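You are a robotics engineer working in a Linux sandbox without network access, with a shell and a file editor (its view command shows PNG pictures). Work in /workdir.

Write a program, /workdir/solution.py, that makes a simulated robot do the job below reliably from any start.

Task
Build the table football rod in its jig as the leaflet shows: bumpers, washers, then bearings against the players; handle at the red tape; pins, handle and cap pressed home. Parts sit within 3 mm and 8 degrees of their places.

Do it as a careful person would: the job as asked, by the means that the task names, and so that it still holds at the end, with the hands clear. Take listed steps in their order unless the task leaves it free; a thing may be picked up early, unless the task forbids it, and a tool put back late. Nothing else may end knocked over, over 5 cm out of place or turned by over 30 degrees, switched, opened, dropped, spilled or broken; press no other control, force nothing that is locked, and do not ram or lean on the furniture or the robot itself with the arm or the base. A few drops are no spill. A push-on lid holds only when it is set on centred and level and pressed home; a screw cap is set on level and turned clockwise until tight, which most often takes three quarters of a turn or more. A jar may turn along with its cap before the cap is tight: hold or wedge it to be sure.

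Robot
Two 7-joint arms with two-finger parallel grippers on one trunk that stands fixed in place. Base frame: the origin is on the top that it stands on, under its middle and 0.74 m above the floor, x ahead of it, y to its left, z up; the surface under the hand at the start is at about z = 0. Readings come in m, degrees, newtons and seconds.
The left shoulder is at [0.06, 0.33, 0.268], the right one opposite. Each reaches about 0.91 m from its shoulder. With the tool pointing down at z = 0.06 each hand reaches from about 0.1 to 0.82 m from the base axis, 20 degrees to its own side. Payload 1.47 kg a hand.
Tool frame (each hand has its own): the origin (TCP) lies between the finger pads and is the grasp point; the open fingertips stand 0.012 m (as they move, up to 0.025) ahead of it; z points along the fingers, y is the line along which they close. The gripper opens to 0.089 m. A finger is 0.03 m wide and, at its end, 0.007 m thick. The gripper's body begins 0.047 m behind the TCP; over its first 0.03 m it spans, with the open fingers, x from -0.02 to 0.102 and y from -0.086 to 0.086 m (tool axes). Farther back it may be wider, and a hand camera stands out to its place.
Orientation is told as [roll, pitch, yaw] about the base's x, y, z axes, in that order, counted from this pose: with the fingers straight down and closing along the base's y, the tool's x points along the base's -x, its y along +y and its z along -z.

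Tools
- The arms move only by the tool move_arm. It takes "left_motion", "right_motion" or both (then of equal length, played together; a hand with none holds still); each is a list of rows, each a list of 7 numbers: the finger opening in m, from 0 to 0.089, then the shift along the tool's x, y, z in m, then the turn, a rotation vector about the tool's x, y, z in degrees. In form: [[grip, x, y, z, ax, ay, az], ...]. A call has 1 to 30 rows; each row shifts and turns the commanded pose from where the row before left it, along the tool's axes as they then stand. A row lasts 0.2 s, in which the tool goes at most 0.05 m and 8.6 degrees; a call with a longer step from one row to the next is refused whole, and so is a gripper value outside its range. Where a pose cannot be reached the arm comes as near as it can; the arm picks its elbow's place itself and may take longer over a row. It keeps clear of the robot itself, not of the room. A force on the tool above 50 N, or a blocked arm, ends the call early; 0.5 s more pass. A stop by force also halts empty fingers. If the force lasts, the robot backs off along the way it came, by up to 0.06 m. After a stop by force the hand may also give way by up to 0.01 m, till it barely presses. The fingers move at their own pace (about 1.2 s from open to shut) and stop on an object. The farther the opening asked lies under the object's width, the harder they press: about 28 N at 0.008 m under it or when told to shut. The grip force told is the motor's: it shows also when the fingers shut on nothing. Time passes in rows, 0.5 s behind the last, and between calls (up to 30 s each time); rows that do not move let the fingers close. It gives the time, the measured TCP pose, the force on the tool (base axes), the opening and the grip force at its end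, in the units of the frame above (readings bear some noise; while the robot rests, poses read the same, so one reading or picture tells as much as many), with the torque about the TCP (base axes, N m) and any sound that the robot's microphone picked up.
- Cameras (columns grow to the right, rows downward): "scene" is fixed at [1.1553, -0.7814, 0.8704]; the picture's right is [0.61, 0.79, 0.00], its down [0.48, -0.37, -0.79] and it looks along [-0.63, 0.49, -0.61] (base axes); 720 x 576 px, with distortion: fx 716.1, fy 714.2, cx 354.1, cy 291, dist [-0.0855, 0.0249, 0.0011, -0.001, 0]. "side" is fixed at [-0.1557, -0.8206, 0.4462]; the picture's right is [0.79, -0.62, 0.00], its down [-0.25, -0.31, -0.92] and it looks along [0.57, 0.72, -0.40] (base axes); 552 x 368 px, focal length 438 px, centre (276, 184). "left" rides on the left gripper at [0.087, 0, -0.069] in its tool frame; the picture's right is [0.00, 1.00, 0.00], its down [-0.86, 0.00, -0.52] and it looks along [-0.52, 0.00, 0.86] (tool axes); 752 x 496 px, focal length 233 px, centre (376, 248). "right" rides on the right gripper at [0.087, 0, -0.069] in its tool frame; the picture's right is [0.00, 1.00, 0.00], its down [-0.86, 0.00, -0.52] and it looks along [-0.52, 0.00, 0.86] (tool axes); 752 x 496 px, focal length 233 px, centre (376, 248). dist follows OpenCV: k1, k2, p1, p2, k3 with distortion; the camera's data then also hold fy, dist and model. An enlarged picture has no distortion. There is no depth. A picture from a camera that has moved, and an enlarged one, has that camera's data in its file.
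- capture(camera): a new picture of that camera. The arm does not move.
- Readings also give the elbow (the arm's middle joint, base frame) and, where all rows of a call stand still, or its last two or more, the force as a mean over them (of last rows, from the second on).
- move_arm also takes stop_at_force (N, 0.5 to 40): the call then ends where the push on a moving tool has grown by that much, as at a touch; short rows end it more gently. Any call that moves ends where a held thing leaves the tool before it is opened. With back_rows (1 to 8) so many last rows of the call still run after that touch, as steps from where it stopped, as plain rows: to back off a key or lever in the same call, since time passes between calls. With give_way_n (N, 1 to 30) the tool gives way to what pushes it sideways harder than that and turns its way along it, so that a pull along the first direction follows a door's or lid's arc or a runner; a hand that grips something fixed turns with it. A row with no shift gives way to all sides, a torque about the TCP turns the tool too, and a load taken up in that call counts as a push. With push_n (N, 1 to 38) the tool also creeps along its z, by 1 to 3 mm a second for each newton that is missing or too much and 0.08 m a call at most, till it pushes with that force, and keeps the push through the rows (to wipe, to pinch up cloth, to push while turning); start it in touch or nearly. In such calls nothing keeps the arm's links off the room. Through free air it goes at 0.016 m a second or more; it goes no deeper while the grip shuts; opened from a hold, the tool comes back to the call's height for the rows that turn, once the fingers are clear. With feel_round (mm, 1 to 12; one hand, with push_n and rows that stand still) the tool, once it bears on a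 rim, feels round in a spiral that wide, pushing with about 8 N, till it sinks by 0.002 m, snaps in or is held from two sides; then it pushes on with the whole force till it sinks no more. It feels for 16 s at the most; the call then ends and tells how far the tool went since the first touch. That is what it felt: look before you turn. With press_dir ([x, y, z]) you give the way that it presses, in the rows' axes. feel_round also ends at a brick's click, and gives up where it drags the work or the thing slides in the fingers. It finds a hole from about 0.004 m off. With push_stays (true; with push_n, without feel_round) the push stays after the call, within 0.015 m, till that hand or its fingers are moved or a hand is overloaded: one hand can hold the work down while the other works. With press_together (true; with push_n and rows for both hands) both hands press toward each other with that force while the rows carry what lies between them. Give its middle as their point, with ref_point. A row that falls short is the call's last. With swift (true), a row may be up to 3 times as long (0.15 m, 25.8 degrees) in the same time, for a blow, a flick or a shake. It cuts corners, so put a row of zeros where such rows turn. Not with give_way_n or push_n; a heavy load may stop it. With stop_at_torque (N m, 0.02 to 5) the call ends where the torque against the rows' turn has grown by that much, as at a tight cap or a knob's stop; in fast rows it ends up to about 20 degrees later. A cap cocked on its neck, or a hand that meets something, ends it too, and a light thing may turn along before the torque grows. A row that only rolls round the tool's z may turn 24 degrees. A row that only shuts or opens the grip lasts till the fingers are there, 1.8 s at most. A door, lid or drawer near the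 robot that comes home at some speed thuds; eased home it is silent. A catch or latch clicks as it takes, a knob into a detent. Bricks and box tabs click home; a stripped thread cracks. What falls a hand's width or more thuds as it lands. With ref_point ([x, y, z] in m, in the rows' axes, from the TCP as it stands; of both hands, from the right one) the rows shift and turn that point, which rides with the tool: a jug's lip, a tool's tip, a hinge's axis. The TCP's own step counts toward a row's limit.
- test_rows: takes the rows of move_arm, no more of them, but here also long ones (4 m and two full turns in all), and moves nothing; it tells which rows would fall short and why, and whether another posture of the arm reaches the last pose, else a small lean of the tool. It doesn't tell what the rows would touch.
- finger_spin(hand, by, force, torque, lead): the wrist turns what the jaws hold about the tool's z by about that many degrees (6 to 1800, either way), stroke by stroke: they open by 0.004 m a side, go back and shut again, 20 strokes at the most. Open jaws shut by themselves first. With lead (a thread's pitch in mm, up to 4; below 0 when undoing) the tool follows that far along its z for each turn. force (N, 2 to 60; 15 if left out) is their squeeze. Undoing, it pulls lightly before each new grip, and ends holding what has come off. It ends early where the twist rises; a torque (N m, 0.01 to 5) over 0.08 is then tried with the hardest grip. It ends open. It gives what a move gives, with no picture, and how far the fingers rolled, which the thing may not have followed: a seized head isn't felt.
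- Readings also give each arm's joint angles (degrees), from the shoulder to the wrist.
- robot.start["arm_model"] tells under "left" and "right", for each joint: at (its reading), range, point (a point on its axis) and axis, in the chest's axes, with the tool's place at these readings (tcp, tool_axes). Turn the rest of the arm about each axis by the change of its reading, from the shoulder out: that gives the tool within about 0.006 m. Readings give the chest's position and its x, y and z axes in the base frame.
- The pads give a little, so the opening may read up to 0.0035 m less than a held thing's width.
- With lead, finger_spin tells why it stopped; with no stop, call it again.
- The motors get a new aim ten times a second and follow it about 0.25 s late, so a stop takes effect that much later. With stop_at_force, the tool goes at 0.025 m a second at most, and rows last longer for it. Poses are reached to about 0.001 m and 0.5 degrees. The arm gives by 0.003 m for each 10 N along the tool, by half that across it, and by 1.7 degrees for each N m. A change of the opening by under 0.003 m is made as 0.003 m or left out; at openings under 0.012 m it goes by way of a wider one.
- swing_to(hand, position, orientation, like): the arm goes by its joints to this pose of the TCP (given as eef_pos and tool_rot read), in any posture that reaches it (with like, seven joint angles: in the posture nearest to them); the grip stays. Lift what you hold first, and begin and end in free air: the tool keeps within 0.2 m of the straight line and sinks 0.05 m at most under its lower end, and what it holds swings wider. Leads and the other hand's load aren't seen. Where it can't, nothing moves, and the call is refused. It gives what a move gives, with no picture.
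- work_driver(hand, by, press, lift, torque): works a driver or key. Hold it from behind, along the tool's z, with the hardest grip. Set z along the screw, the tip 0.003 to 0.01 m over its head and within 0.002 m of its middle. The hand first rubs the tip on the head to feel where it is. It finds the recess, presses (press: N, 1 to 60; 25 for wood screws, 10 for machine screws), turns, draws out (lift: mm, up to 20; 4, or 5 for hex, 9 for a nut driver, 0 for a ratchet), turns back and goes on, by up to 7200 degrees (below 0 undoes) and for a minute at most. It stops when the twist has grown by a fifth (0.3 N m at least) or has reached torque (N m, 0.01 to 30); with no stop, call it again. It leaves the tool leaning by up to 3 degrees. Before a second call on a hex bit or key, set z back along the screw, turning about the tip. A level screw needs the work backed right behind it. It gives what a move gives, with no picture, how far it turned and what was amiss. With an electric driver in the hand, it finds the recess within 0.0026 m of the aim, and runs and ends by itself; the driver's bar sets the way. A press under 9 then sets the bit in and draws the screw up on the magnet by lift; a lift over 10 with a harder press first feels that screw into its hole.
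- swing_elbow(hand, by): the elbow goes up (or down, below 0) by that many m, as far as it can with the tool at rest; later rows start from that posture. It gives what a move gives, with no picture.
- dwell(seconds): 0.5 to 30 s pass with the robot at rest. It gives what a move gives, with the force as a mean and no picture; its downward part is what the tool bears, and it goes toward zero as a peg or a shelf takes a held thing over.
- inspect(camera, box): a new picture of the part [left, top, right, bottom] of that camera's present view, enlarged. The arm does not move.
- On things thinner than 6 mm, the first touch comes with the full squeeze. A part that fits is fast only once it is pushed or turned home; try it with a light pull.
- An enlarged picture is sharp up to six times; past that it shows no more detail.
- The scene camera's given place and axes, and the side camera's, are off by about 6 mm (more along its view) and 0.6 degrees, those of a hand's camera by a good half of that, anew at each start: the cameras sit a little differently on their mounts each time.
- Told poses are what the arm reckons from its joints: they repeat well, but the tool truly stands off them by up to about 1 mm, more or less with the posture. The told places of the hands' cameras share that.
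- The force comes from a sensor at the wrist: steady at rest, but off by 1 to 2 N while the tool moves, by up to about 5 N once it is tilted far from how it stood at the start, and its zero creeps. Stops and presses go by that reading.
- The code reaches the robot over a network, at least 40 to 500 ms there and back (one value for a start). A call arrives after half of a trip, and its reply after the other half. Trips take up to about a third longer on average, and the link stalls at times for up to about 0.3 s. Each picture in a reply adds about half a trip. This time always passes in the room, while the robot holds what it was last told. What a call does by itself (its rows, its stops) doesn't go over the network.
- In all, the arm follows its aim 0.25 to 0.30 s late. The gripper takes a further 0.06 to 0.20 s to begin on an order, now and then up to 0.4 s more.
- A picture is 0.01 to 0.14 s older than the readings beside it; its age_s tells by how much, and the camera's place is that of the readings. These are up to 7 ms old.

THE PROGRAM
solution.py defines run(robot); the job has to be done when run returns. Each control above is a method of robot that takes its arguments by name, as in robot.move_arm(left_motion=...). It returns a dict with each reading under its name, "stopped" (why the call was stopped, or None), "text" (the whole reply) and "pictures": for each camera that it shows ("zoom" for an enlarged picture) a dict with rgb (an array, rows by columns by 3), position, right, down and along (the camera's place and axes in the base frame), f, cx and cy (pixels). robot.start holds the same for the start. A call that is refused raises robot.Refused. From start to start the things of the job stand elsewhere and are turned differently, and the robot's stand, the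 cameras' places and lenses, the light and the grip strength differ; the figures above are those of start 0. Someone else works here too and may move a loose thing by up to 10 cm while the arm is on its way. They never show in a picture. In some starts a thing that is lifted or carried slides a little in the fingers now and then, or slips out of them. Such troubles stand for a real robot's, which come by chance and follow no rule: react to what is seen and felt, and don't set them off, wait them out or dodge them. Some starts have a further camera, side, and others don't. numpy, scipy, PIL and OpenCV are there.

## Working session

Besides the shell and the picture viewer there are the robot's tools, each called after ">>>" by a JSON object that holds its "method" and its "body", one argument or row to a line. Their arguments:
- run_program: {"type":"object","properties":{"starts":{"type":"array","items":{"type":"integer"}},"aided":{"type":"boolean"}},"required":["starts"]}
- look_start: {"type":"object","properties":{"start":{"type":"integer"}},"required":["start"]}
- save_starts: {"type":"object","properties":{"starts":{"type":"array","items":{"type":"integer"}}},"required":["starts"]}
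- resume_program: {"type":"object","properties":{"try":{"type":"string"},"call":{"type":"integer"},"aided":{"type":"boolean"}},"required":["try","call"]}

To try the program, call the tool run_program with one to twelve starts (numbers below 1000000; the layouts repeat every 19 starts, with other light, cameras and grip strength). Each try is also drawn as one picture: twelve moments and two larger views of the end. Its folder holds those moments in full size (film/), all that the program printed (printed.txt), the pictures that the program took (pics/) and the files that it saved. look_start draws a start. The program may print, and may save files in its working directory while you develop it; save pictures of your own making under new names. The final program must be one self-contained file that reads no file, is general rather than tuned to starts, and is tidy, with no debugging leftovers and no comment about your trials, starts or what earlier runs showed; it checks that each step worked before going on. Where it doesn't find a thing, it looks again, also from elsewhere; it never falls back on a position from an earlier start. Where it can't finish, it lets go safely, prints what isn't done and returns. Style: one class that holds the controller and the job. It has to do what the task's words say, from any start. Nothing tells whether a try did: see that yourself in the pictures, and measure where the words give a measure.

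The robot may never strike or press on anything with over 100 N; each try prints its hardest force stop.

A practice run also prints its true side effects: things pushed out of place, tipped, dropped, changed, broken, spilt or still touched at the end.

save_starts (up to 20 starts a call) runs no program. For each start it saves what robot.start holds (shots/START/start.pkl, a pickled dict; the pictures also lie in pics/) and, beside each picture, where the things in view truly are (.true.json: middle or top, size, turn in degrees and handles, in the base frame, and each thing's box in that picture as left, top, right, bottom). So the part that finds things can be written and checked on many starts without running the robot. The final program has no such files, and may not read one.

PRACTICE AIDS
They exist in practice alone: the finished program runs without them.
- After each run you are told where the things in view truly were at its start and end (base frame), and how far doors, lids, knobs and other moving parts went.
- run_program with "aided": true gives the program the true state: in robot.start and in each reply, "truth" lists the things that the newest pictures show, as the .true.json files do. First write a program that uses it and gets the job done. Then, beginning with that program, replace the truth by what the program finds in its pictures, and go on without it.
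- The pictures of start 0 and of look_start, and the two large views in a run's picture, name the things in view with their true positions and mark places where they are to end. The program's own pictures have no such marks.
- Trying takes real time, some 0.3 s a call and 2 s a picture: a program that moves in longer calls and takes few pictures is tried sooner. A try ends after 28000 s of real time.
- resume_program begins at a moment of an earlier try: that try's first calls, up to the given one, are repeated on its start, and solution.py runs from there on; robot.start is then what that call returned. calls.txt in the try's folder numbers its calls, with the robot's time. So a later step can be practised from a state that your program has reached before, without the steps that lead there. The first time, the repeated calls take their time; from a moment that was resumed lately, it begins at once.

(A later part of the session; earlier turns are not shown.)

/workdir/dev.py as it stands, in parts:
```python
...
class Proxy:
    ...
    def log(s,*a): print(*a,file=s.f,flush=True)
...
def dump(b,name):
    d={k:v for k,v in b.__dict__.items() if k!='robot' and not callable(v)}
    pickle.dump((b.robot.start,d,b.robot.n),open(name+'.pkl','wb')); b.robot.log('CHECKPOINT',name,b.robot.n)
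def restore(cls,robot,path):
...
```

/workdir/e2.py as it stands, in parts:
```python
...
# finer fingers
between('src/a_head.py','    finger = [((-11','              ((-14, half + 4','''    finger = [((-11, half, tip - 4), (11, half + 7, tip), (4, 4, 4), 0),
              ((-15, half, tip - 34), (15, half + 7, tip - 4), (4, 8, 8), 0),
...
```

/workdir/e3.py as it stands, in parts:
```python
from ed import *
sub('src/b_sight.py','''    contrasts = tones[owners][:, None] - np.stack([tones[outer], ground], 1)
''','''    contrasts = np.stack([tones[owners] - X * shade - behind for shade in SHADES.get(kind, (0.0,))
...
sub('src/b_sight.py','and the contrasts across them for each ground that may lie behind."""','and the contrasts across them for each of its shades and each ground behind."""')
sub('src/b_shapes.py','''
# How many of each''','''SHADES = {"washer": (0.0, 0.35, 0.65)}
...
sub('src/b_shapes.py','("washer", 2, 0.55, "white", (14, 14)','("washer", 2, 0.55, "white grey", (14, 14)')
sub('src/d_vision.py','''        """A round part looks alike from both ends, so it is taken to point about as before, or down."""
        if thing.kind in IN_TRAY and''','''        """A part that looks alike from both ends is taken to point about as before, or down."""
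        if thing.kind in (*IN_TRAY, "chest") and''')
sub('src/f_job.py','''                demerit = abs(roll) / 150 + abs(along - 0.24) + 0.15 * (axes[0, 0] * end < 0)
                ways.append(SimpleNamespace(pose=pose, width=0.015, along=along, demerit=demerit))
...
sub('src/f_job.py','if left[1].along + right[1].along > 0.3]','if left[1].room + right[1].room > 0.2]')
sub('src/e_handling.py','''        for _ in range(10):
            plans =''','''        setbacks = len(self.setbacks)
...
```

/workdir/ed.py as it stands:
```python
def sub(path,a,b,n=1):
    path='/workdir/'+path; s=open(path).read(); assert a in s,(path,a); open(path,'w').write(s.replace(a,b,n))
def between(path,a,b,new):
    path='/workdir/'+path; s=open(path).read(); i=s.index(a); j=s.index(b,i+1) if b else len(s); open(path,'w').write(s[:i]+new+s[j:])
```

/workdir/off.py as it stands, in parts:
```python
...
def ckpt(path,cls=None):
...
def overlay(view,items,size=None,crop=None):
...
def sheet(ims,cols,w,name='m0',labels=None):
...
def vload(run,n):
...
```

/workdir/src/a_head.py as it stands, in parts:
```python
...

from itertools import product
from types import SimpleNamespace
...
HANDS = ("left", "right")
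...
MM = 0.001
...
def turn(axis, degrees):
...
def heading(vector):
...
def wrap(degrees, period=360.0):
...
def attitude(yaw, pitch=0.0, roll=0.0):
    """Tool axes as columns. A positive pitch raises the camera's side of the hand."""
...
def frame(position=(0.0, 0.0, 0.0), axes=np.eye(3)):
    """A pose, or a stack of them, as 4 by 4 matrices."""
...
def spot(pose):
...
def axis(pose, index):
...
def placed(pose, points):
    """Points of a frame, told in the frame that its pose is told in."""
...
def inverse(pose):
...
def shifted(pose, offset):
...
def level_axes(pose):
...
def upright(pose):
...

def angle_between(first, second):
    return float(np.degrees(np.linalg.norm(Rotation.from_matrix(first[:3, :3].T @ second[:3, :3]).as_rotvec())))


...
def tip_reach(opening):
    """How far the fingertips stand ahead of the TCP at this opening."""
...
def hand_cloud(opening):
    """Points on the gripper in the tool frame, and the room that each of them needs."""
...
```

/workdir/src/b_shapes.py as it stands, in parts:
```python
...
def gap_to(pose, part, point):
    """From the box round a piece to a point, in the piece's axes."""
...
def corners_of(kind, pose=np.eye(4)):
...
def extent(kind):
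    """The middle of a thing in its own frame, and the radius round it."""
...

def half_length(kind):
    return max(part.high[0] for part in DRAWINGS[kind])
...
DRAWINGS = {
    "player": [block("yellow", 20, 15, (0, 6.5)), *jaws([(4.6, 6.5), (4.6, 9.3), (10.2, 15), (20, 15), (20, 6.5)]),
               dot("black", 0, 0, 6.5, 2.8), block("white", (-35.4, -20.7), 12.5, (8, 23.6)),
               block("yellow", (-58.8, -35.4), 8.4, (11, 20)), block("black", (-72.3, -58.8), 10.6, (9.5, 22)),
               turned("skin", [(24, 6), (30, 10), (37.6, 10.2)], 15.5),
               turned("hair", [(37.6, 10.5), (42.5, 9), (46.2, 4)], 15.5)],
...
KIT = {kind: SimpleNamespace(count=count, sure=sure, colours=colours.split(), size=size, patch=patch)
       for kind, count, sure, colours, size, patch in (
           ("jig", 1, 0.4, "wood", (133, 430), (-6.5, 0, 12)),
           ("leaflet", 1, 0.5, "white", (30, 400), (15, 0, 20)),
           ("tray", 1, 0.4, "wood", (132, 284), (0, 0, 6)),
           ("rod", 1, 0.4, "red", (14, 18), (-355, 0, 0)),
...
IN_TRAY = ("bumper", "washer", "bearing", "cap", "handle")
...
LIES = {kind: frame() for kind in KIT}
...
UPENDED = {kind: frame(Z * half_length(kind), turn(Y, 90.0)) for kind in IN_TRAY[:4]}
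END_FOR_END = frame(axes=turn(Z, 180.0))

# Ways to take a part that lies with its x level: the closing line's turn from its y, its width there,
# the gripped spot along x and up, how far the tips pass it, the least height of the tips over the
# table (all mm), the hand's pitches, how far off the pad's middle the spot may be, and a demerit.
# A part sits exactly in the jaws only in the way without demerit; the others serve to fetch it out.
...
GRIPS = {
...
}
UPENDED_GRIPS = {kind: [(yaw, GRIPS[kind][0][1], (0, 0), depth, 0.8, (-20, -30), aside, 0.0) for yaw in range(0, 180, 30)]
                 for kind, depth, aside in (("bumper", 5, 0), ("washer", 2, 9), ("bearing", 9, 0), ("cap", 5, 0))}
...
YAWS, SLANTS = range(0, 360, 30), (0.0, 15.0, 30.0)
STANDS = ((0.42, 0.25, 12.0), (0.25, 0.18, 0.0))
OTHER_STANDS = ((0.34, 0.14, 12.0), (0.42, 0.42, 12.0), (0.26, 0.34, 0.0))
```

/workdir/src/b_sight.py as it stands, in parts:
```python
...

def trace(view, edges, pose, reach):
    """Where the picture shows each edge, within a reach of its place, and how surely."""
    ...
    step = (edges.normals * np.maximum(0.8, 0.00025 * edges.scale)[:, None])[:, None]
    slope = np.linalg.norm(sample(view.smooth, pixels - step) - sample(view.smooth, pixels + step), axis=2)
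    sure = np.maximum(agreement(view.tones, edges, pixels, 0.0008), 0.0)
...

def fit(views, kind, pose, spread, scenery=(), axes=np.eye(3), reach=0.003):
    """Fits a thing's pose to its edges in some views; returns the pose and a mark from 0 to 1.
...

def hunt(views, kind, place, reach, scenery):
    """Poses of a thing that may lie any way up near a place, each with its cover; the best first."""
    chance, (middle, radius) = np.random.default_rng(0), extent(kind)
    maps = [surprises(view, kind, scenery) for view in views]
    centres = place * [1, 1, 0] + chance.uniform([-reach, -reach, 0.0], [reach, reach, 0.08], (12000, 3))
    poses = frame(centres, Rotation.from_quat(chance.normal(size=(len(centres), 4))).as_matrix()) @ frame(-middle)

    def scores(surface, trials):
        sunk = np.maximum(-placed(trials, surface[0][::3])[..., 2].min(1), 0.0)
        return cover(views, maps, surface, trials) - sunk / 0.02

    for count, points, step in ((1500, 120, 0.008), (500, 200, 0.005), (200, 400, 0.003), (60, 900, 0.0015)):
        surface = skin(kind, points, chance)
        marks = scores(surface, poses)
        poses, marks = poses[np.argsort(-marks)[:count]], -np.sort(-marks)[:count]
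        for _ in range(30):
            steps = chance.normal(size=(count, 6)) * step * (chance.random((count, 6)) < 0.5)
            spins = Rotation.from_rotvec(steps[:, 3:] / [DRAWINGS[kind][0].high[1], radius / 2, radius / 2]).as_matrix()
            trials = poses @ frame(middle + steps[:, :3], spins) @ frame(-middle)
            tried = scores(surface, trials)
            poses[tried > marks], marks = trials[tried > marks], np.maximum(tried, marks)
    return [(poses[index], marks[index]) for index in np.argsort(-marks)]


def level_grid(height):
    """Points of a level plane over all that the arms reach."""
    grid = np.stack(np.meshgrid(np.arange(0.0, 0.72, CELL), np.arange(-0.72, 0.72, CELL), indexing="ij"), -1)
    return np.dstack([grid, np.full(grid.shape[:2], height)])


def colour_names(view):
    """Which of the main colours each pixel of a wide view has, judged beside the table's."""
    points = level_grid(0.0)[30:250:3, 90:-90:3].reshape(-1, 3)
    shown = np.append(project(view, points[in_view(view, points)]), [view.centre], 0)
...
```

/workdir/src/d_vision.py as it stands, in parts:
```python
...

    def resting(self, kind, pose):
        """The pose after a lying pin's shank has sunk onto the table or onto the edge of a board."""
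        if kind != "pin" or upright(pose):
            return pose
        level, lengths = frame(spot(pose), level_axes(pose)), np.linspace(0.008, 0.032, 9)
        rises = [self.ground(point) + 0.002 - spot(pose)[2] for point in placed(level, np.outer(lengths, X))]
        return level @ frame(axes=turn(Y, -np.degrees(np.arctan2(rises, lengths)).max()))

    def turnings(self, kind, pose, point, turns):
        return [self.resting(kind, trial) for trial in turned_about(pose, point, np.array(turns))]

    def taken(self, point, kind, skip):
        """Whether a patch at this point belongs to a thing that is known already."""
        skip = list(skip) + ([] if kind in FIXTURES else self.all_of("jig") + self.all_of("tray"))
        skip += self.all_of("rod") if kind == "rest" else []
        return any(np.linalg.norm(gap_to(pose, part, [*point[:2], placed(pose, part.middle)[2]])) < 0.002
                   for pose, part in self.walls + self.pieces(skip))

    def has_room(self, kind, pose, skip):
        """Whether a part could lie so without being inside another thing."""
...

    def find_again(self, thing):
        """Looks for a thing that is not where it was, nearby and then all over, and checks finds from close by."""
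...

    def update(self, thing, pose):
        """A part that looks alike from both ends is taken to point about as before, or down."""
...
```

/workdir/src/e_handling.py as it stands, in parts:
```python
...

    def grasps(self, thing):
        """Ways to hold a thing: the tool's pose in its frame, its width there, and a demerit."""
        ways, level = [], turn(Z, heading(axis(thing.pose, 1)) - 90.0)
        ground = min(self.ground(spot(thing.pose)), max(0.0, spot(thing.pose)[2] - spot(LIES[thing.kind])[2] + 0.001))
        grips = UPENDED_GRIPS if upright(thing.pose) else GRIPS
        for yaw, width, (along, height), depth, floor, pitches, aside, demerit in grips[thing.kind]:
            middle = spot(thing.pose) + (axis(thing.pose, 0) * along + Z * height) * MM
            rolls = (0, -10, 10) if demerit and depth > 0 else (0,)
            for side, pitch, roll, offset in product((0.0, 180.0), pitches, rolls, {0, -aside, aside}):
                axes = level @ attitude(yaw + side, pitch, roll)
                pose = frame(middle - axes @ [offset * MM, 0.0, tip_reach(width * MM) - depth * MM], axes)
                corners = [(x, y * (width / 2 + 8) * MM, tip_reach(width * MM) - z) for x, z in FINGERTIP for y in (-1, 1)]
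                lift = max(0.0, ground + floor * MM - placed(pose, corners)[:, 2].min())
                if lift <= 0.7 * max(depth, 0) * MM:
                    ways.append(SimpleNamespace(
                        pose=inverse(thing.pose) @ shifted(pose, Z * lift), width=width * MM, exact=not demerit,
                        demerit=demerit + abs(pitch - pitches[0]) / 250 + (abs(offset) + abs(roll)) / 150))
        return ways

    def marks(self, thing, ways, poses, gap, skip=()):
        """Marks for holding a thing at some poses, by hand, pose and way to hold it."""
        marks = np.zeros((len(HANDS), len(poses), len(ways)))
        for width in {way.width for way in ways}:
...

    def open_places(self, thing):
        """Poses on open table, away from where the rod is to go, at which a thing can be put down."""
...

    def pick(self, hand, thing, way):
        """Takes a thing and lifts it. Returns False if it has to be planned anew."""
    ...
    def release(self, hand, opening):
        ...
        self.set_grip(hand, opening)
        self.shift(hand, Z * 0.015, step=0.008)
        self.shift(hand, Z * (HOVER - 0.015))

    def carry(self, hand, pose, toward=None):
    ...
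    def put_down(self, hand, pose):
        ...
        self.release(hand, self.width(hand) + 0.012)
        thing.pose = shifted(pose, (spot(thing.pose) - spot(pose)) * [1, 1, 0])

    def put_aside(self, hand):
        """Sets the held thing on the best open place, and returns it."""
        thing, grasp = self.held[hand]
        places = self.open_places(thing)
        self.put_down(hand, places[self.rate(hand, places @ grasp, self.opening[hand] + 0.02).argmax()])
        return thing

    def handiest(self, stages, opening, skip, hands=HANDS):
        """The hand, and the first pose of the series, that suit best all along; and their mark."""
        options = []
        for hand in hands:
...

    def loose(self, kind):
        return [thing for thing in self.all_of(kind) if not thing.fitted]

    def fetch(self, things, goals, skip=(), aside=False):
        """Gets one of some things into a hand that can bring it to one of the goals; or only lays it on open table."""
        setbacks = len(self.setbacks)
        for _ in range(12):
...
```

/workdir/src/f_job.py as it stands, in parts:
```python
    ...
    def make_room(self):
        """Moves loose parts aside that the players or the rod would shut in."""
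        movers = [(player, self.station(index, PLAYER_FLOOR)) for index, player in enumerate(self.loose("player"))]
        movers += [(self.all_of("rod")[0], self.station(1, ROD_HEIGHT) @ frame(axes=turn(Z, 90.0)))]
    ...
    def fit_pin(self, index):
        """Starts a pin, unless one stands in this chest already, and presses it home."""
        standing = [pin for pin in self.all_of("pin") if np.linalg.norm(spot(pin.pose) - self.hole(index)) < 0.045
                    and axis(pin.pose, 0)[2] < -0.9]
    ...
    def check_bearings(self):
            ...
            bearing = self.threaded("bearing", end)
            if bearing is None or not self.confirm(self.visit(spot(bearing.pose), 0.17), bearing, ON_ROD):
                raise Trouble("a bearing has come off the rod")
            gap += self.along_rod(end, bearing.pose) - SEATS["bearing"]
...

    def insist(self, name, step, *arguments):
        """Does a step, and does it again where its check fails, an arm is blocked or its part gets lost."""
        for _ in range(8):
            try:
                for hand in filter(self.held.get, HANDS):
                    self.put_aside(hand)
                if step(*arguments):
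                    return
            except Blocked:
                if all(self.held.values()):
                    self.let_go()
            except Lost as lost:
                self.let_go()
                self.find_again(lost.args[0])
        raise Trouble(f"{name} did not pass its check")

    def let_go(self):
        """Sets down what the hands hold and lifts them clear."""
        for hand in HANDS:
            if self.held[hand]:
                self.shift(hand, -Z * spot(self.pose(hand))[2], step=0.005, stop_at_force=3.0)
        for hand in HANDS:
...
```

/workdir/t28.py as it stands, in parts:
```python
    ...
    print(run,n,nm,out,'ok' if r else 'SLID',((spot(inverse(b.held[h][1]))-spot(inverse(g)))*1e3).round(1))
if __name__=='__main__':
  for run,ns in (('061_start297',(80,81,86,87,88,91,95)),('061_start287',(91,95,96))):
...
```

>>> {"method": "resume_program", "body": {
  "try": "057_start282",
  "call": 289,
  "aided": true
}}

```text
start 282: the program ran to its end; ended at 1340 s after 481 calls; force stops 0; side effects: none; picture: runs/074_start282/film.png
truly, at the start (base frame, m): football player middle [0.412, 0.203, 0.013], turned 90.0 degrees; player chest middle [0.295, 0.187, 0.007], turned -29.0 degrees; football player middle [0.401, 0.28, 0.013], turned -97.0 degrees; player chest middle [0.414, -0.025, 0.007], turned 17.0 degrees; football player middle [0.406, 0.356, 0.013], turned -94.0 degrees; player chest middle [0.528, 0.197, 0.007], turned -154.0 degrees; player rod middle [0.188, -0.07, 0.022], turned 90.0 degrees; rod bumper middle [0.405, -0.27, 0.019], turned 90.0 degrees; rod bumper middle [0.473, -0.27, 0.019], turned 90.0 degrees; rod washer middle [0.405, -0.318, 0.021], turned 90.0 degrees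; rod washer middle [0.473, -0.318, 0.021], turned 90.0 degrees; rod bearing middle [0.405, -0.366, 0.025], turned -126.0 degrees; rod bearing middle [0.473, -0.366, 0.025], turned -126.0 degrees; end cap middle [0.473, -0.439, 0.017], turned -90.0 degrees; push pin middle [0.383, -0.109, 0.004], turned 88.0 degrees; push pin middle [0.418, 0.039, 0.004], turned 138.0 degrees
truly, at the end (base frame, m): football player middle [0.296, -0.07, 0.043], turned -90.0 degrees; player chest middle [0.378, 0.231, 0.007], turned 111.0 degrees; football player middle [0.296, -0.24, 0.043], turned -90.0 degrees; player chest middle [0.31, -0.08, 0.053], turned 90.0 degrees; football player middle [0.295, 0.1, 0.043], turned -90.0 degrees; player chest middle [0.261, -0.347, 0.007], turned -141.0 degrees; player rod middle [0.31, -0.07, 0.046], turned 0.0 degrees; rod bumper middle [0.405, -0.27, 0.019], turned -156.0 degrees; rod bumper middle [0.324, -0.152, 0.026], turned -112.0 degrees; rod washer middle [0.377, -0.263, 0.025], turned 0.0 degrees; rod washer middle [0.473, -0.318, 0.021], turned 90.0 degrees; rod bearing middle [0.379, 0.293, 0.02], turned 104.0 degrees; rod bearing middle [0.473, -0.366, 0.025], turned -126.0 degrees; end cap middle [0.282, -0.238, 0.067], turned -13.0 degrees; push pin middle [0.383, -0.109, 0.004], turned 88.0 degrees; push pin middle [0.377, -0.148, 0.005], turned -160.0 degrees
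pin Lost(namespace(name='pin 2', kind='pin', pose=arra
```

```bash
cd /workdir; cat > t30.py <<'EOF'
from off import *
import re,ast
def sets(run):
    L=open(glob.glob(f'runs/{run}*/log.txt')[0]).read().split('\n')
    for i,l in enumerate(L):
        if l.startswith('SET'):
            m=re.match(r'SET (\w+ \d) (\[.*?\]) (\[.*\])',l); name,last,vs=m.group(1),np.array(eval(m.group(2))),eval(m.group(3))
            ck=[x for x in L[i:i+6] if x.startswith('CHECKPOINT')][0].split()[1]
            tr=[x for x in L[i:i+6] if x.startswith('TRUTH')][0][6:]; tr=eval('['+tr.replace(') (','), (')+']')
            b=ckpt(glob.glob(f'runs/{run}*/{ck}.pkl')[0]); th=[t for t in b.things if t.name==name][0]
            yield b,th,last,[vload(run,v) for v in vs],[t[1:] for t in tr if th.kind in t[0].split()[-1]]
if __name__=='__main__':
  ims=[]
  for b,th,last,views,tr in sets(sys.argv[1]):
    sc=b.scenery(last,0.2,[th]); t0=time.time()
    r=hunt(views,th.kind,last,0.08,sc); t1=time.time()
    print(th.name,last.round(3),'%.1fs'%(t1-t0),tr)
    for p,c in r[:1]: print('  ',(spot(p)*1e3).round(),axis(p,0).round(2),axis(p,2).round(2),round(c,2))
    ims+=[overlay(v,[(th.kind,r[0][0],sc)]) for v in views[:3:2]]
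  sheet(ims,6,260)
EOF
python3 t30.py 074
```

```text
chest 1 [ 0.329 -0.267  0.02 ] 3.7s [([0.44, 0.12, 0.007], -90.0, 0), ([0.414, -0.025, 0.007], 17.0, 0), ([0.323, -0.319, 0.007], -155.0, 180)]
   [ 322. -320.   15.] [ 0.43 -0.9  -0.01] [ 0.08  0.05 -1.  ] 0.49
chest 2 [ 0.306 -0.076  0.02 ] 3.5s [([0.44, 0.12, 0.007], -90.0, 0), ([0.309, -0.08, 0.053], 90.0, 0), ([0.323, -0.319, 0.007], -155.0, 180)]
   [307. -82.  43.] [-0.98 -0.01  0.18] [0.17 0.11 0.98] 0.27
chest 3 [0.329 0.139 0.02 ] 3.6s [([0.374, 0.228, 0.007], 111.0, 0), ([0.309, -0.08, 0.053], 90.0, 0), ([0.323, -0.319, 0.007], -155.0, 180)]
   [371. 223.   6.] [-0.81 -0.56  0.19] [0.14 0.12 0.98] 0.28
pin 1 [ 0.318 -0.235  0.02 ] 4.6s [([0.383, -0.109, 0.004], 88.0, 82), ([0.377, -0.148, 0.005], -160.0, 82)]
   [ 381. -162.    6.] [-0.23  0.97 -0.08] [0.94 0.25 0.25] 0.34
pin 2 [0.319 0.082 0.02 ] 4.8s [([0.383, -0.109, 0.004], 88.0, 82), ([0.377, -0.148, 0.005], -160.0, 82)]
   [286.  92.  15.] [ 0.04 -0.09  0.99] [ 0.   -1.   -0.09] 0.03
washer 2 [ 0.32  -0.267  0.02 ] 5.0s [([0.377, -0.263, 0.025], 0.0, 90), ([0.473, -0.318, 0.021], 90.0, 90)]
   [ 378. -263.   25.] [ 0.01 -1.    0.05] [ 0.14 -0.05 -0.99] 0.33
bumper 1 [ 0.324 -0.092  0.02 ] 5.2s [([0.405, -0.27, 0.019], -156.0, 90), ([0.324, -0.152, 0.026], -112.0, 90)]
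   [ 324. -152.   25.] [ 0.92 -0.39 -0.06] [-0.38 -0.92  0.12] 0.49
bearing 2 [0.331 0.13  0.02 ] 3.6s [([0.379, 0.293, 0.02], 104.0, 90), ([0.473, -0.366, 0.025], -126.0, 90)]
   [235. 237. 134.] [-0.64 -0.76  0.06] [ 0.57 -0.53 -0.63] 0.0
cap 1 [ 0.286 -0.241  0.02 ] 5.0s [([0.282, -0.238, 0.067], -13.0, 90)]
   [ 282. -239.   66.] [0.2  0.97 0.14] [-0.73  0.24 -0.64] 0.55
```

View /workdir/pics/m0.png

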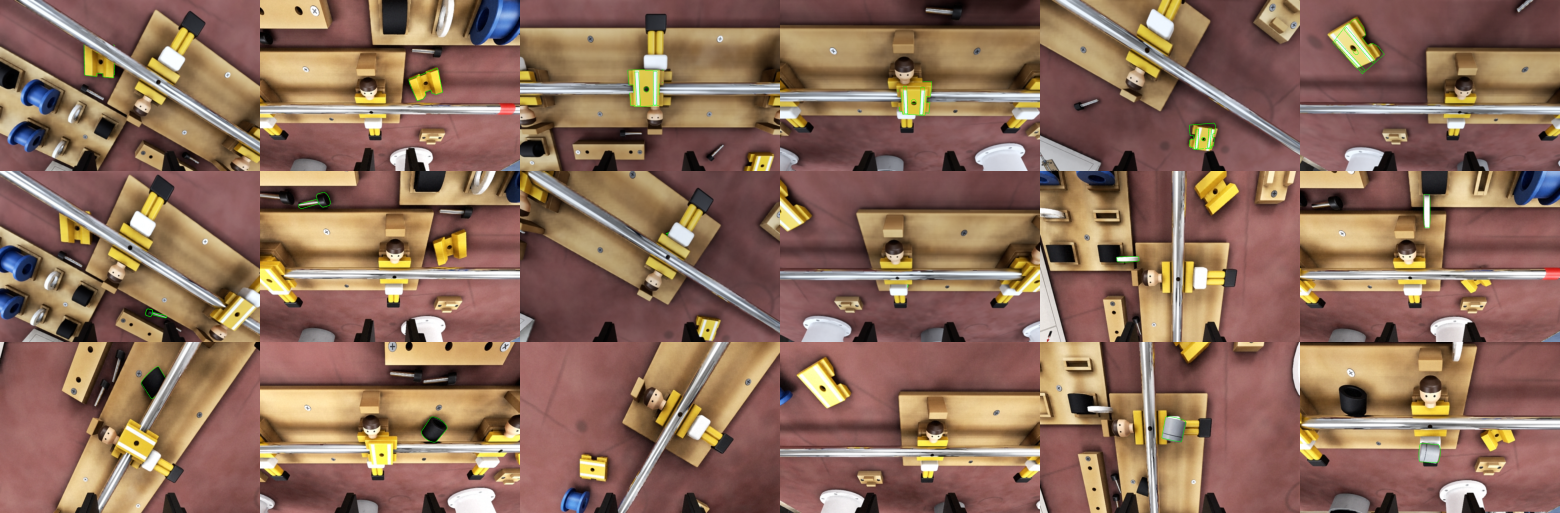

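```bash
cd /workdir && python3 - <<'EOF'
from ed import *
between('src/b_sight.py','def hunt(','def level_grid','''def hunt(views, kind, place, reach, scenery):
    """The pose of a thing that may lie any way up near a place, and a mark from its edges and its cover."""
    chance, (middle, radius) = np.random.default_rng(0), extent(kind)
    maps = [surprises(view, kind, scenery) for view in views]
    centres = place * [1, 1, 0] + chance.uniform([-reach, -reach, 0.0], [reach, reach, 0.08], (12000, 3))
    poses = frame(centres, Rotation.from_quat(chance.normal(size=(len(centres), 4))).as_matrix()) @ frame(-middle)

    def scores(trials):
        sunk = np.maximum(-placed(trials, surface[0][::3])[..., 2].min(1), 0.0)
        return cover(views, maps, surface, trials) - sunk / 0.02

    for count, points, step in ((1500, 120, 0.008), (500, 200, 0.005), (200, 400, 0.003), (40, 900, 0.0015)):
        surface = skin(kind, points, chance)
        marks = scores(poses)
        poses, marks = poses[np.argsort(-marks)[:count]], -np.sort(-marks)[:count]
        for _ in range(30):
            steps = chance.normal(size=(count, 6)) * step * (chance.random((count, 6)) < 0.5)
            spins = Rotation.from_rotvec(steps[:, 3:] / [DRAWINGS[kind][0].high[1], radius / 2, radius / 2]).as_matrix()
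            trials = poses @ frame(middle + steps[:, :3], spins) @ frame(-middle)
            tried = scores(trials)
            poses[tried > marks], marks = trials[tried > marks], np.maximum(tried, marks)
    best, results = poses[marks.argmax()], []
    for roll, yaw in VARIANTS.get(kind, [(0, 0)]):
        pose = best @ frame(middle, turn(Z, yaw) @ turn(X, roll)) @ frame(-middle)
        for width in (0.007, 0.003):
            pose, mark = fit(views, kind, pose, (3, 3, 3, 8, 8, 8), scenery, reach=width)
        results.append((pose, mark, scores(pose[None])[0]))
    print([(round(m,2),round(c,2)) for _,m,c in results])
    pose, mark, share = max(results, key=lambda result: result[1] * np.sqrt(max(result[2], 0.0)))
    return pose, mark * min(1.0, share / 0.2)


''')
sub('src/b_shapes.py','END_FOR_END = ','VARIANTS = {"player": list(product(range(0, 360, 90), [0])), "chest": list(product((0, 180), (0, 90)))}\nEND_FOR_END = ')
sub('t30.py',"for p,c in r[:1]: print(","for p,c in [r]: print(")
sub('t30.py',"r[0][0],sc)])","r[0],sc)],crop=1.8)")
EOF
python3 t30.py 073 | cut -c1-200; python3 t30.py 074 | cut -c1-200
```

```text
[(0.41, np.float64(0.39)), (0.42, np.float64(0.32)), (0.63, np.float64(0.37)), (0.42, np.float64(0.27))]
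player 2 [ 0.282 -0.213  0.02 ] 5.4s [([0.412, 0.203, 0.013], 90.0, 0), ([0.259, -0.159, 0.024], 131.0, 179), ([0.406, 0.356, 0.013], -94.0, 0)]
   [ 269. -150.   36.] [0.76 0.65 0.01] [ 0.01  0.   -1.  ] 0.63
[(0.66, np.float64(0.51)), (0.32, np.float64(-0.14)), (0.47, np.float64(0.31)), (0.37, np.float64(0.01))]
player 1 [ 0.294 -0.077  0.02 ] 5.1s [([0.247, -0.076, 0.026], -78.0, 22), ([0.259, -0.159, 0.024], 131.0, 179), ([0.406, 0.356, 0.013], -94.0, 0)]
   [264. -73.  20.] [0.91 0.18 0.38] [-0.37 -0.08  0.92] 0.66
[(0.6, np.float64(0.44)), (0.33, np.float64(0.24)), (0.42, np.float64(0.27)), (0.3, np.float64(0.21))]
player 3 [0.296 0.071 0.02 ] 4.9s [([0.246, -0.078, 0.026], -82.0, 23), ([0.259, -0.159, 0.024], 131.0, 179), ([0.266, -0.013, 0.025], -92.0, 0)]
   [280. -13.  11.] [ 1.   -0.03 -0.01] [ 0.01 -0.    1.  ] 0.6
[(0.72, np.float64(0.46)), (0.41, np.float64(0.36)), (0.26, np.float64(0.42)), (0.28, np.float64(0.39))]
chest 1 [ 0.329 -0.267  0.02 ] 4.5s [([0.44, 0.12, 0.007], -90.0, 0), ([0.414, -0.025, 0.007], 17.0, 0), ([0.323, -0.319, 0.007], -155.0, 180)]
   [ 323. -320.   13.] [ 0.42 -0.91 -0.01] [ 0.01  0.01 -1.  ] 0.72
[(0.62, np.float64(0.31)), (0.15, np.float64(0.08)), (0.26, np.float64(0.09)), (0.37, np.float64(0.04))]
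chest 2 [ 0.306 -0.076  0.02 ] 4.4s [([0.44, 0.12, 0.007], -90.0, 0), ([0.309, -0.08, 0.053], 90.0, 0), ([0.323, -0.319, 0.007], -155.0, 180)]
   [309. -80.  46.] [-1.    0.01 -0.01] [-0.01 -0.    1.  ] 0.62
[(0.59, np.float64(0.49)), (0.17, np.float64(-0.09)), (0.42, np.float64(0.21)), (0.43, np.float64(-0.15))]
chest 3 [0.329 0.139 0.02 ] 4.5s [([0.374, 0.228, 0.007], 111.0, 0), ([0.309, -0.08, 0.053], 90.0, 0), ([0.323, -0.319, 0.007], -155.0, 180)]
   [374. 229.  -0.] [-0.94 -0.35 -0.01] [-0.02  0.01  1.  ] 0.59
[(0.54, np.float64(0.34))]
pin 1 [ 0.318 -0.235  0.02 ] 4.7s [([0.383, -0.109, 0.004], 88.0, 82), ([0.377, -0.148, 0.005], -160.0, 82)]
   [ 379. -162.    6.] [-0.17  0.98 -0.13] [0.97 0.19 0.16] 0.54
[(0.29, np.float64(0.03))]
pin 2 [0.319 0.082 0.02 ] 4.6s [([0.383, -0.109, 0.004], 88.0, 82), ([0.377, -0.148, 0.005], -160.0, 82)]
   [287.  91.  14.] [-0.02 -0.02  1.  ] [-0.1  -0.99 -0.02] 0.04
[(0.77, np.float64(0.32))]
washer 2 [ 0.32  -0.267  0.02 ] 5.0s [([0.377, -0.263, 0.025], 0.0, 90), ([0.473, -0.318, 0.021], 90.0, 90)]
   [ 378. -263.   25.] [ 0.   -1.    0.01] [-1.   -0.   -0.09] 0.77
[(0.8, np.float64(0.49))]
bumper 1 [ 0.324 -0.092  0.02 ] 5.2s [([0.405, -0.27, 0.019], -156.0, 90), ([0.324, -0.152, 0.026], -112.0, 90)]
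   [ 324. -152.   25.] [-0.93  0.37  0.01] [0.37 0.93 0.02] 0.8
[(0.0, np.float64(0.0))]
bearing 2 [0.331 0.13  0.02 ] 3.4s [([0.379, 0.293, 0.02], 104.0, 90), ([0.473, -0.366, 0.025], -126.0, 90)]
   [235. 237. 134.] [-0.64 -0.76  0.06] [ 0.57 -0.53 -0.63] 0.0
[(0.77, np.float64(0.54))]
cap 1 [ 0.286 -0.241  0.02 ] 5.2s [([0.282, -0.238, 0.067], -13.0, 90)]
   [ 282. -239.   66.] [0.22 0.98 0.01] [-0.92  0.21 -0.33] 0.77
```

```bash
cd /workdir && cp -r src src_bak6 && python3 - <<'EOF'
from ed import *
sub('src/b_sight.py',"    print([(round(m,2),round(c,2)) for _,m,c in results])\n","")
sub('src/a_head.py','from itertools import product','from contextlib import suppress\nfrom itertools import product')
sub('src/a_head.py','def angle_between(','''def slope(vector):
    return float(np.degrees(np.arcsin(np.clip(vector[2], -1.0, 1.0))))


def angle_between(''')
sub('src/b_sight.py','''        slope = np.linalg.norm(''','''        slope = np.linalg.norm(''') if False else None
s=open('src/b_sight.py').read()
a=s.index('def trace('); b=s.index('def fit(')
s=s[:a]+s[a:b].replace('slope','rise')+s[b:]; open('src/b_sight.py','w').write(s)
sub('src/b_shapes.py','def half_length(kind):','''def askew(kind, pose):
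    """Whether a part that has a right way up lies otherwise."""
    return kind in ASKEW_GRIPS and slope(axis(pose, 2)) < 84.0


def half_length(kind):''')
sub('src/b_shapes.py','''VARIANTS = {"player": list(product(range(0, 360, 90), [0])), "chest": list(product((0, 180), (0, 90)))}
END_FOR_END = frame(axes=turn(Z, 180.0))
''','''END_FOR_END = frame(axes=turn(Z, 180.0))

# The rolls and turns after which a part looks much the same.
VARIANTS = {"player": list(product(range(0, 360, 90), [0])), "chest": list(product((0, 180), (0, 90)))}
''')
between('src/b_shapes.py','UPENDED_GRIPS = ','SQUEEZE','''UPENDED_GRIPS = {kind: [(yaw, GRIPS[kind][0][1], (0, 0), depth, 0.8, (-20, -30), aside, 0.1 * (kind not in UPENDED))
                        for yaw in range(0, 180, 30)]
                 for kind, depth, aside in (("bumper", 5, 0), ("washer", 2, 9), ("bearing", 9, 0), ("cap", 5, 0),
                                            ("handle", 7, 0), ("pin", 3, 8))}

# For parts that lie askew, the first figure tells which of their own axes the fingers close along.
ASKEW_GRIPS = {kind: [(line, width, place, depth, 1, LEANS + (-40, 45, 60), aside, 0.1) for line, width, place in rows]
               for kind, depth, aside, rows in (
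                   ("player", 7, 0, ((1, 40, (0, 10)), (1, 25, (-39, 16)), (1, 21, (-66, 16)), (2, 12.5, (-66, 16)))),
                   ("chest", 5, 8, ((1, 40, (0, 5)), (1, 40, (-12, 5)), (1, 40, (12, 5)), (0, 40, (0, 7)))))}
''')
sub('src/b_shapes.py','STANDS = ((0.42','ALL_ROUND = ((YAWS, 0.0), ((60, 90, 120), 35.0), ((180, 210, 240), 35.0), ((300, 330, 0), 35.0))\nSTANDS = ((0.42')
between('src/d_vision.py','    def resting(','    def turnings','''    def resting(self, kind, pose):
        """The pose after a pin's shank has sunk onto the table or onto the edge of a board, unless it is propped up."""
        if kind != "pin" or upright(pose):
            return pose
        level, lengths = frame(spot(pose), level_axes(pose)), np.linspace(0.008, 0.032, 9)
        rises = [self.ground(point) + 0.002 - spot(pose)[2] for point in placed(level, np.outer(lengths, X))]
        least = np.degrees(np.arctan2(rises, lengths)).max()
        return pose if slope(axis(pose, 0)) > least + 10.0 else level @ frame(axes=turn(Y, -least))

    def squared(self, kind, pose):
        """A freely measured pose without the roll of a round part, and without a slight tilt or gap to the ground."""
        if not askew(kind, pose):
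            rise = slope(axis(pose, 0))
            rise -= wrap(rise, 90.0) * (abs(wrap(rise, 90.0)) < 6.0 and kind != "pin")
            pose = frame(spot(pose), level_axes(pose) @ turn(Y, -rise))
        gap = corners_of(kind, pose)[:, 2].min() - self.ground(spot(pose))
        return self.resting(kind, shifted(pose, -Z * gap * (abs(gap) < 0.002)))

''')
between('src/d_vision.py','    def find_again(','    def update','''    def look_round(self, thing, place, reach):
        """Seeks a part near a place, whichever way up it lies and on whatever. Returns False if it is not there."""
        kind, place = thing.kind, place * [1, 1, 0] + Z * 0.02
        span = 2 * (reach + extent(kind)[1])
        views = [view for yaws, slant in ALL_ROUND for view in self.overlook(place, 0.2, span, yaws, (slant,))]
        if views:
            pose, mark = hunt(views, kind, place, reach, self.scenery(place, span, [thing]))
            if mark > 0.45:
                self.update(thing, self.squared(kind, pose))
                thing.fitted = kind in IN_TRAY and any(
                    rod.fitted and np.linalg.norm(placed(inverse(rod.pose), spot(pose))[1:]) < 0.004 for rod in self.all_of("rod"))
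                return True
        return False

    def find_again(self, thing):
        """Looks for a thing that is not where it was, nearby and then all over, and checks finds from close by."""
        kind, last, refuted = thing.kind, spot(thing.pose) * [1, 1, 0], []
        lies = [LIES[kind]] + ([UPENDED[kind]] if kind in UPENDED else [])
        thing.fitted = False
        if kind in GRIPS and self.look_round(thing, last, 0.08):
            return
        for look in (lambda: self.overlook(last, 0.28, 0.34), self.survey, lambda: self.survey(OTHER_STANDS), self.sweep):
            views = look()
            finds = [find for lie in lies for find in self.detect(views, kind, lie, 2 + len(refuted), [thing])]
            for first_mark, pose in sorted(finds, key=lambda find: -find[0])[:3 + len(refuted)]:
                place = placed(pose, np.array(KIT[kind].patch) * MM)
                if all(np.linalg.norm(place - other) > 0.02 for other in refuted):
                    close = self.overlook(place, 0.19, 2 * extent(kind)[1] + 0.06)
                    pose, mark = max((self.match(close, kind, lie, place, [thing]) for lie in lies), key=lambda find: find[1])
                    needed = np.clip(1.3 - first_mark / KIT[kind].sure, 0.55, 0.75) * KIT[kind].sure
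                    if kind in GRIPS and mark > 0.7 * needed and self.look_round(thing, place, 0.03):
                        return
                    if mark > needed:
                        self.update(thing, pose)
                        return
                    refuted.append(place)
        raise Trouble(f"the {kind} was not found again")

''')
between('src/e_handling.py','    def grasps(','    def marks','''    def grasps(self, thing):
        """Ways to hold a thing: the tool's pose in its frame, its width there, and a demerit."""
        ways, outer, tumbled = [], corners_of(thing.kind, thing.pose), askew(thing.kind, thing.pose)
        ground = min(self.ground(spot(thing.pose)), max(0.0, outer[:, 2].min() + 0.001))
        grips = ASKEW_GRIPS if tumbled else UPENDED_GRIPS if upright(thing.pose) else GRIPS
        for line, width, (along, height), depth, floor, pitches, aside, demerit in grips[thing.kind]:
            line = axis(thing.pose, line) if tumbled else turn(Z, line) @ axis(thing.pose, 1)
            level = turn(Z, heading(line) - 90.0) @ turn(X, slope(line) * tumbled)
            middle, tip = placed(thing.pose, np.array([along, 0, height]) * MM), tip_reach(width * MM)
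            rolls = (0, -10, 10) if demerit and depth > 0 else (0,)
            for side, pitch, roll, offset in product((0.0, 180.0), pitches, rolls, {0, -aside, aside}):
                axes = level @ attitude(side, pitch, roll)
                pose = frame(middle - axes @ [offset * MM, 0.0, tip - depth * MM], axes)
                corners = [(x, y * (width / 2 + 8) * MM, tip - z) for x, z in FINGERTIP for y in (-1, 1)]
                lift = max(0.0, ground + floor * MM - placed(pose, corners)[:, 2].min())
                if lift <= 0.7 * max(depth, 0) * MM and axes[2, 2] < -0.45 and depth_behind(pose, outer) < 0.04:
                    ways.append(SimpleNamespace(
                        pose=inverse(thing.pose) @ shifted(pose, Z * lift), width=width * MM, exact=not demerit,
                        demerit=demerit + abs(pitch - pitches[0]) / 250 + (abs(offset) + abs(roll)) / 150))
        return ways

'''.replace('depth_behind(pose, outer) < 0.04','((spot(pose) - outer) @ axes[:, 2]).max() < 0.04'))
between('src/e_handling.py','    def open_places(','    def pick','''    def open_places(self, thing, axes=None):
        """Poses on open table, away from where the rod is to go, at which a thing can be put down in some attitude."""
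        ground = level_grid(0.012)[70:250:10, 150:-150:10].reshape(-1, 3)
        free = np.minimum(self.clearance(ground[:, None], 0.0, (thing,), enough=0.1),
                          np.abs(placed(inverse(self.all_of("jig")[0].pose), ground)[:, 0]) - 0.02)
        merit = np.minimum(free - extent(thing.kind)[1], 0.045) - 0.03 * np.abs(ground[:, 1])
        if axes is None:
            axes = (thing.pose if thing.kind in UPENDED and upright(thing.pose) else LIES[thing.kind])[:3, :3]
        lie = frame(-axes @ extent(thing.kind)[0], axes)
        lie = shifted(lie, -Z * corners_of(thing.kind, lie)[:, 2].min())
        poses = []
        for _ in range(3):
            place = ground[merit.argmax()] * [1, 1, 0]
            merit[np.linalg.norm(ground - place, axis=1) < 0.15] = -1.0
            poses += list(frame(place, turn(Z, np.arange(0.0, 360.0, 30.0))) @ lie)
        return np.array(poses)

    @staticmethod
    def best_plan(thing, ways, here, there, goals, direct=False):
        """The hand, way and goal with the best marks both for taking a thing and for setting it down."""
        both = np.minimum(here, there) + 0.1 * (here + there) * (np.minimum(here, there) > 0)
        both *= (0.9 + 0.1 * axis(goals, 0) @ axis(thing.pose, 0))[:, None] if thing.kind in IN_TRAY else 1.0
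        row, goal, way = np.unravel_index(np.argmax(both), both.shape)
        return SimpleNamespace(thing=thing, hand=HANDS[row], way=ways[way], goal=goals[goal], direct=direct, mark=both.max())

    def plan(self, thing, goals, skip=(), aside=False):
        """Picks a hand, a way to hold the thing and a goal; or a place on the way, if none suits."""
        ways = self.grasps(thing)
        exact = [way for way in ways if way.exact]
        if not exact:
            return self.plan_righting(thing, ways)
        there = self.marks(thing, exact, goals, 0.004, skip)
        direct = self.best_plan(thing, exact, self.marks(thing, exact, [thing.pose], 0.005), there, goals, True)
        if direct.mark > 0.5 and not aside:
            return direct
        here = self.marks(thing, ways, [thing.pose], 0.005)
        places = self.open_places(thing)
        onward = np.minimum(self.marks(thing, exact, places, 0.012), there.max(1, keepdims=True)).max((0, 2))
        chosen = np.argsort(-here.max((0, 1)))[:8]
        ways = [ways[index] for index in chosen]
        down = np.minimum(self.marks(thing, ways, places, 0.008), onward[:, None])
        staged = self.best_plan(thing, ways, here[:, :, chosen], down, places)
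        return staged if aside or direct.mark <= 0 or staged.mark > 1.3 * direct.mark + 0.15 else direct

    def plan_righting(self, thing, ways):
        """How a part that has tumbled can be laid level, or else set down so that it topples or stands nearer to that."""
        best = SimpleNamespace(thing=thing, direct=False, mark=0.0)
        here = self.marks(thing, ways, [thing.pose], 0.005)
        tilts = [tilt for tilt in (45, 60, 75, 90) if tilt < 75.0 - slope(axis(thing.pose, 2))]
        for tilt, about in [(0, X), *product(tilts, (Y, -Y, X, -X))]:
            places = self.open_places(thing, turn(about, tilt) @ LIES[thing.kind][:3, :3])
            clear = [placed(places[0] @ way.pose, hand_cloud(way.width + 0.008)[0])[:, 2].min() > 0.0 for way in ways]
            merits = np.maximum(here.max((0, 1)), 0.0) * clear
            chosen = np.argsort(-merits)[:min(10, np.count_nonzero(merits))]
            if len(chosen):
                some = [ways[index] for index in chosen]
                plan = self.best_plan(thing, some, here[:, :, chosen], self.marks(thing, some, places, 0.008), places)
                best = max(best, plan, key=lambda plan: plan.mark)
            if best.mark > min(FAIR, 0.7 * here.max(initial=1e-3)):
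                break
        return best

''')
sub('src/e_handling.py','''        self.shift(hand, Z * 0.015, step=0.008)
        self.shift(hand, Z * (HOVER - 0.015))
''','''        with suppress(Blocked):
            self.shift(hand, Z * 0.015, step=0.008)
            self.shift(hand, Z * (HOVER - 0.015))
''')
sub('src/e_handling.py','''        thing.pose = shifted(pose, (spot(thing.pose) - spot(pose)) * [1, 1, 0])
''','''        thing.pose = shifted(pose, (spot(thing.pose) - spot(pose)) * [1, 1, 0])
        if askew(thing.kind, pose):
            self.find_again(thing)
''')
between('src/e_handling.py','    def put_aside(','    def handiest','''    def put_aside(self, hand):
        """Sets the held thing on the best open place, if need be as it lay before, and returns it."""
        thing, grasp = self.held[hand]
        places = np.concatenate([self.open_places(thing), self.open_places(thing, thing.pose[:3, :3])])
        marks = self.rate(hand, shifted(places, Z * 0.003) @ grasp, self.opening[hand] + 0.02)
        marks[:len(marks) // 2] *= 3.0
        self.put_down(hand, places[marks.argmax()])
        return thing

''')
between('src/e_handling.py','    def loose(','    def fetch','''    def loose(self, kind):
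        """The parts of a kind that are still to be fitted; one that has strayed onto the jig comes first."""
        things, jig = [thing for thing in self.all_of(kind) if not thing.fitted], self.all_of("jig")[0]
        return [thing for thing in things if not gap_to(jig.pose, DRAWINGS["jig"][0], spot(thing.pose))[:2].any()] or things

''')
sub('src/f_job.py','''np.linalg.norm(spot(pin.pose) - self.hole(index)) < 0.045''','''np.linalg.norm((spot(pin.pose) - self.hole(index))[:2]) < 0.01''')
sub('src/f_job.py','''            if bearing is None or not self.confirm(self.visit(spot(bearing.pose), 0.17), bearing, ON_ROD):
''','''            if not (self.confirm(self.visit(spot(bearing.pose), 0.17), bearing, ON_ROD) or bearing.fitted):
''')
sub('src/f_job.py','''enumerate(self.loose("player"))]''','''enumerate(self.all_of("player")) if not player.fitted]''')
between('src/f_job.py','    def insist(','    def let_go','''    def insist(self, name, step, *arguments):
        """Does a step, and does it again where its check fails, an arm is blocked or its part gets lost."""
        lost = None
        for _ in range(8):
            try:
                if lost or all(self.held.values()):
                    self.let_go()
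                if lost:
                    self.find_again(lost)
                lost = None
                for hand in filter(self.held.get, HANDS):
                    self.put_aside(hand)
                if step(*arguments):
                    return
            except Blocked:
                continue
            except Lost as loss:
                lost = loss.args[0]
        raise Trouble(f"{name} did not pass its check")

''')
EOF
grep -n "slope" src/*.py | cut -c1-150 | head -30
cat > t31.py <<'EOF'
from t30 import *
for run in sys.argv[1:]:
  for b,th,last,views,tr in sets(run):
    try: pose,mark=pickle.load(open(f'/tmp/h_{run}_{th.name}.pkl','rb'))
    except Exception:
        pose,mark=hunt(views,th.kind,last,0.08,b.scenery(last,0.2,[th])); pickle.dump((pose,mark),open(f'/tmp/h_{run}_{th.name}.pkl','wb'))
    if mark<.45: continue
    th.fitted=False; b.update(th,b.squared(th.kind,pose)); k=th.kind
    if k=='player': goals,skip=b.station(1,PLAYER_FLOOR)[None],()
    elif k in('chest','pin'): goals,skip=b.goals(k,2)
    else: goals,skip=b.on_rod(1,ROD_END+half_length(k)+.004)@frame(axes=turn(X,np.arange(0,360,30.))),()
    for it in range(4):
        t0=time.time(); p=b.plan(th,goals,skip)
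        print(th.name,(spot(th.pose)*1e3).round(1),'x%.0f z%.0f'%(slope(axis(th.pose,0)),slope(axis(th.pose,2))),'ways',len(b.grasps(th)),'->',p.direct,'%.2f'%p.mark,'%.1fs'%(time.time()-t0),end=' ')
        if p.mark<=0: print(); break
        pit=lambda T:'%.0f'%(np.degrees(np.arctan2(axis(T,0)[2],-axis(T,2)[2])))
        print(p.hand,'w%.0f'%(p.way.width*1e3),'pitch',pit(th.pose@p.way.pose),pit(p.goal@p.way.pose),'goal x%.0f z%.0f'%(slope(axis(p.goal,0)),slope(axis(p.goal,2))),(spot(p.goal)*1e3).round())
        if p.direct: break
        th.pose=p.goal
        if askew(k,p.goal) and slope(axis(p.goal,2))>20: th.pose=frame(spot(p.goal)*[1,1,0],level_axes(p.goal))
EOF
python3 t31.py 073 074
```

```text
src/a_head.py:84:def slope(vector):
src/b_shapes.py:54:    return kind in ASKEW_GRIPS and slope(axis(pose, 2)) < 84.0
src/b_sight.py:43:            slopes = rays[close] @ normals.T + 1e-12
src/b_sight.py:44:            ways = (normals @ (spot(pose) - eye) - part.planes[:, 3]) / slopes
src/b_sight.py:45:            enter = np.where(slopes < 0, ways, 0.0).max(1)
src/b_sight.py:46:            hit = (enter < np.where(slopes > 0, ways, np.inf).min(1)) & (enter < nearest[close])
src/b_sight.py:109:            slopes = np.stack([project(view, points + way * 0.001) - pixels for way in plane], 1) / 0.001
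src/b_sight.py:110:            scores = agreement(view.tones, edges, pixels[:, None] + shifts @ slopes, step).mean(0)
src/b_sight.py:155:            slopes = np.column_stack([(misses(moved(values + 0.01 * step), found) - miss) / 0.01 if free else 0 * miss
src/b_sight.py:158:            values -= np.linalg.solve(slopes.T * weights @ slopes + np.eye(6), slopes.T @ (weights * miss) + values)
src/d_vision.py:76:        return pose if slope(axis(pose, 0)) > least + 10.0 else level @ frame(axes=turn(Y, -least))
src/d_vision.py:81:            rise = slope(axis(pose, 0))
src/e_handling.py:11:            level = turn(Z, heading(line) - 90.0) @ turn(X, slope(line) * tumbled)
src/e_handling.py:86:        tilts = [tilt for tilt in (45, 60, 75, 90) if tilt < 75.0 - slope(axis(thing.pose, 2))]
player 2 [ 268.8 -149.7   37.7] x0 z-89 ways 91 -> False 1.01 2.5s left w40 pitch -15 90 goal x75 z15 [488. 294.  67.]
player 2 [488.  293.8  67.4] x75 z15 ways 57 -> False 0.86 2.3s left w25 pitch 45 -30 goal x0 z90 [493. 280.   0.]
player 2 [493. 280.   0.] x0 z90 ways 100 -> True 0.95 0.3s left w40 pitch 0 0 goal x0 z90 [310. -70.  30.]
player 1 [263.8 -72.5  19.6] x22 z68 ways 89 -> False 1.08 2.7s left w40 pitch 0 -22 goal x0 z90 [433. 240.   0.]
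player 1 [433. 240.   0.] x0 z90 ways 100 -> True 0.95 0.3s left w40 pitch 0 0 goal x0 z90 [310. -70.  30.]
player 3 [280.  -12.9  12. ] x0 z90 ways 100 -> False 0.94 3.0s left w25 pitch 0 0 goal x0 z90 [451. 307.   0.]
player 3 [451.3 306.5   0. ] x0 z90 ways 100 -> True 0.95 0.2s left w40 pitch 0 0 goal x0 z90 [310. -70.  30.]
chest 1 [ 322.5 -319.6   14.1] x-0 z-89 ways 264 -> False 0.00 6.3s 
chest 2 [309.2 -80.1  46. ] x-0 z90 ways 182 -> True 0.48 4.0s right w30 pitch -0 0 goal x0 z90 [310. 100.  46.]
chest 3 [374.2 229.    0. ] x0 z90 ways 38 -> True 1.20 0.2s left w30 pitch 0 0 goal x0 z90 [310. 100.  46.]
pin 1 [ 379.4 -161.6    6.5] x-8 z82 ways 820 -> False 0.18 12.0s left w8 pitch 32 32 goal x-8 z82 [140. -14.   6.]
pin 1 [140.  -14.4   6.5] x-8 z82 ways 820 -> True 1.13 1.1s left w12 pitch -15 67 goal x-90 z0 [310. 100.  88.]
washer 2 [ 377.7 -263.2   24.6] x0 z90 ways 10 -> False -1.03 5.2s 
bumper 1 [ 324.2 -151.9   25. ] x0 z90 ways 10 -> False -0.55 5.0s 
cap 1 [ 281.7 -238.5   65.7] x-0 z90 ways 10 -> True 0.82 0.4s right w22 pitch 15 15 goal x0 z90 [310. 385.  46.]
```

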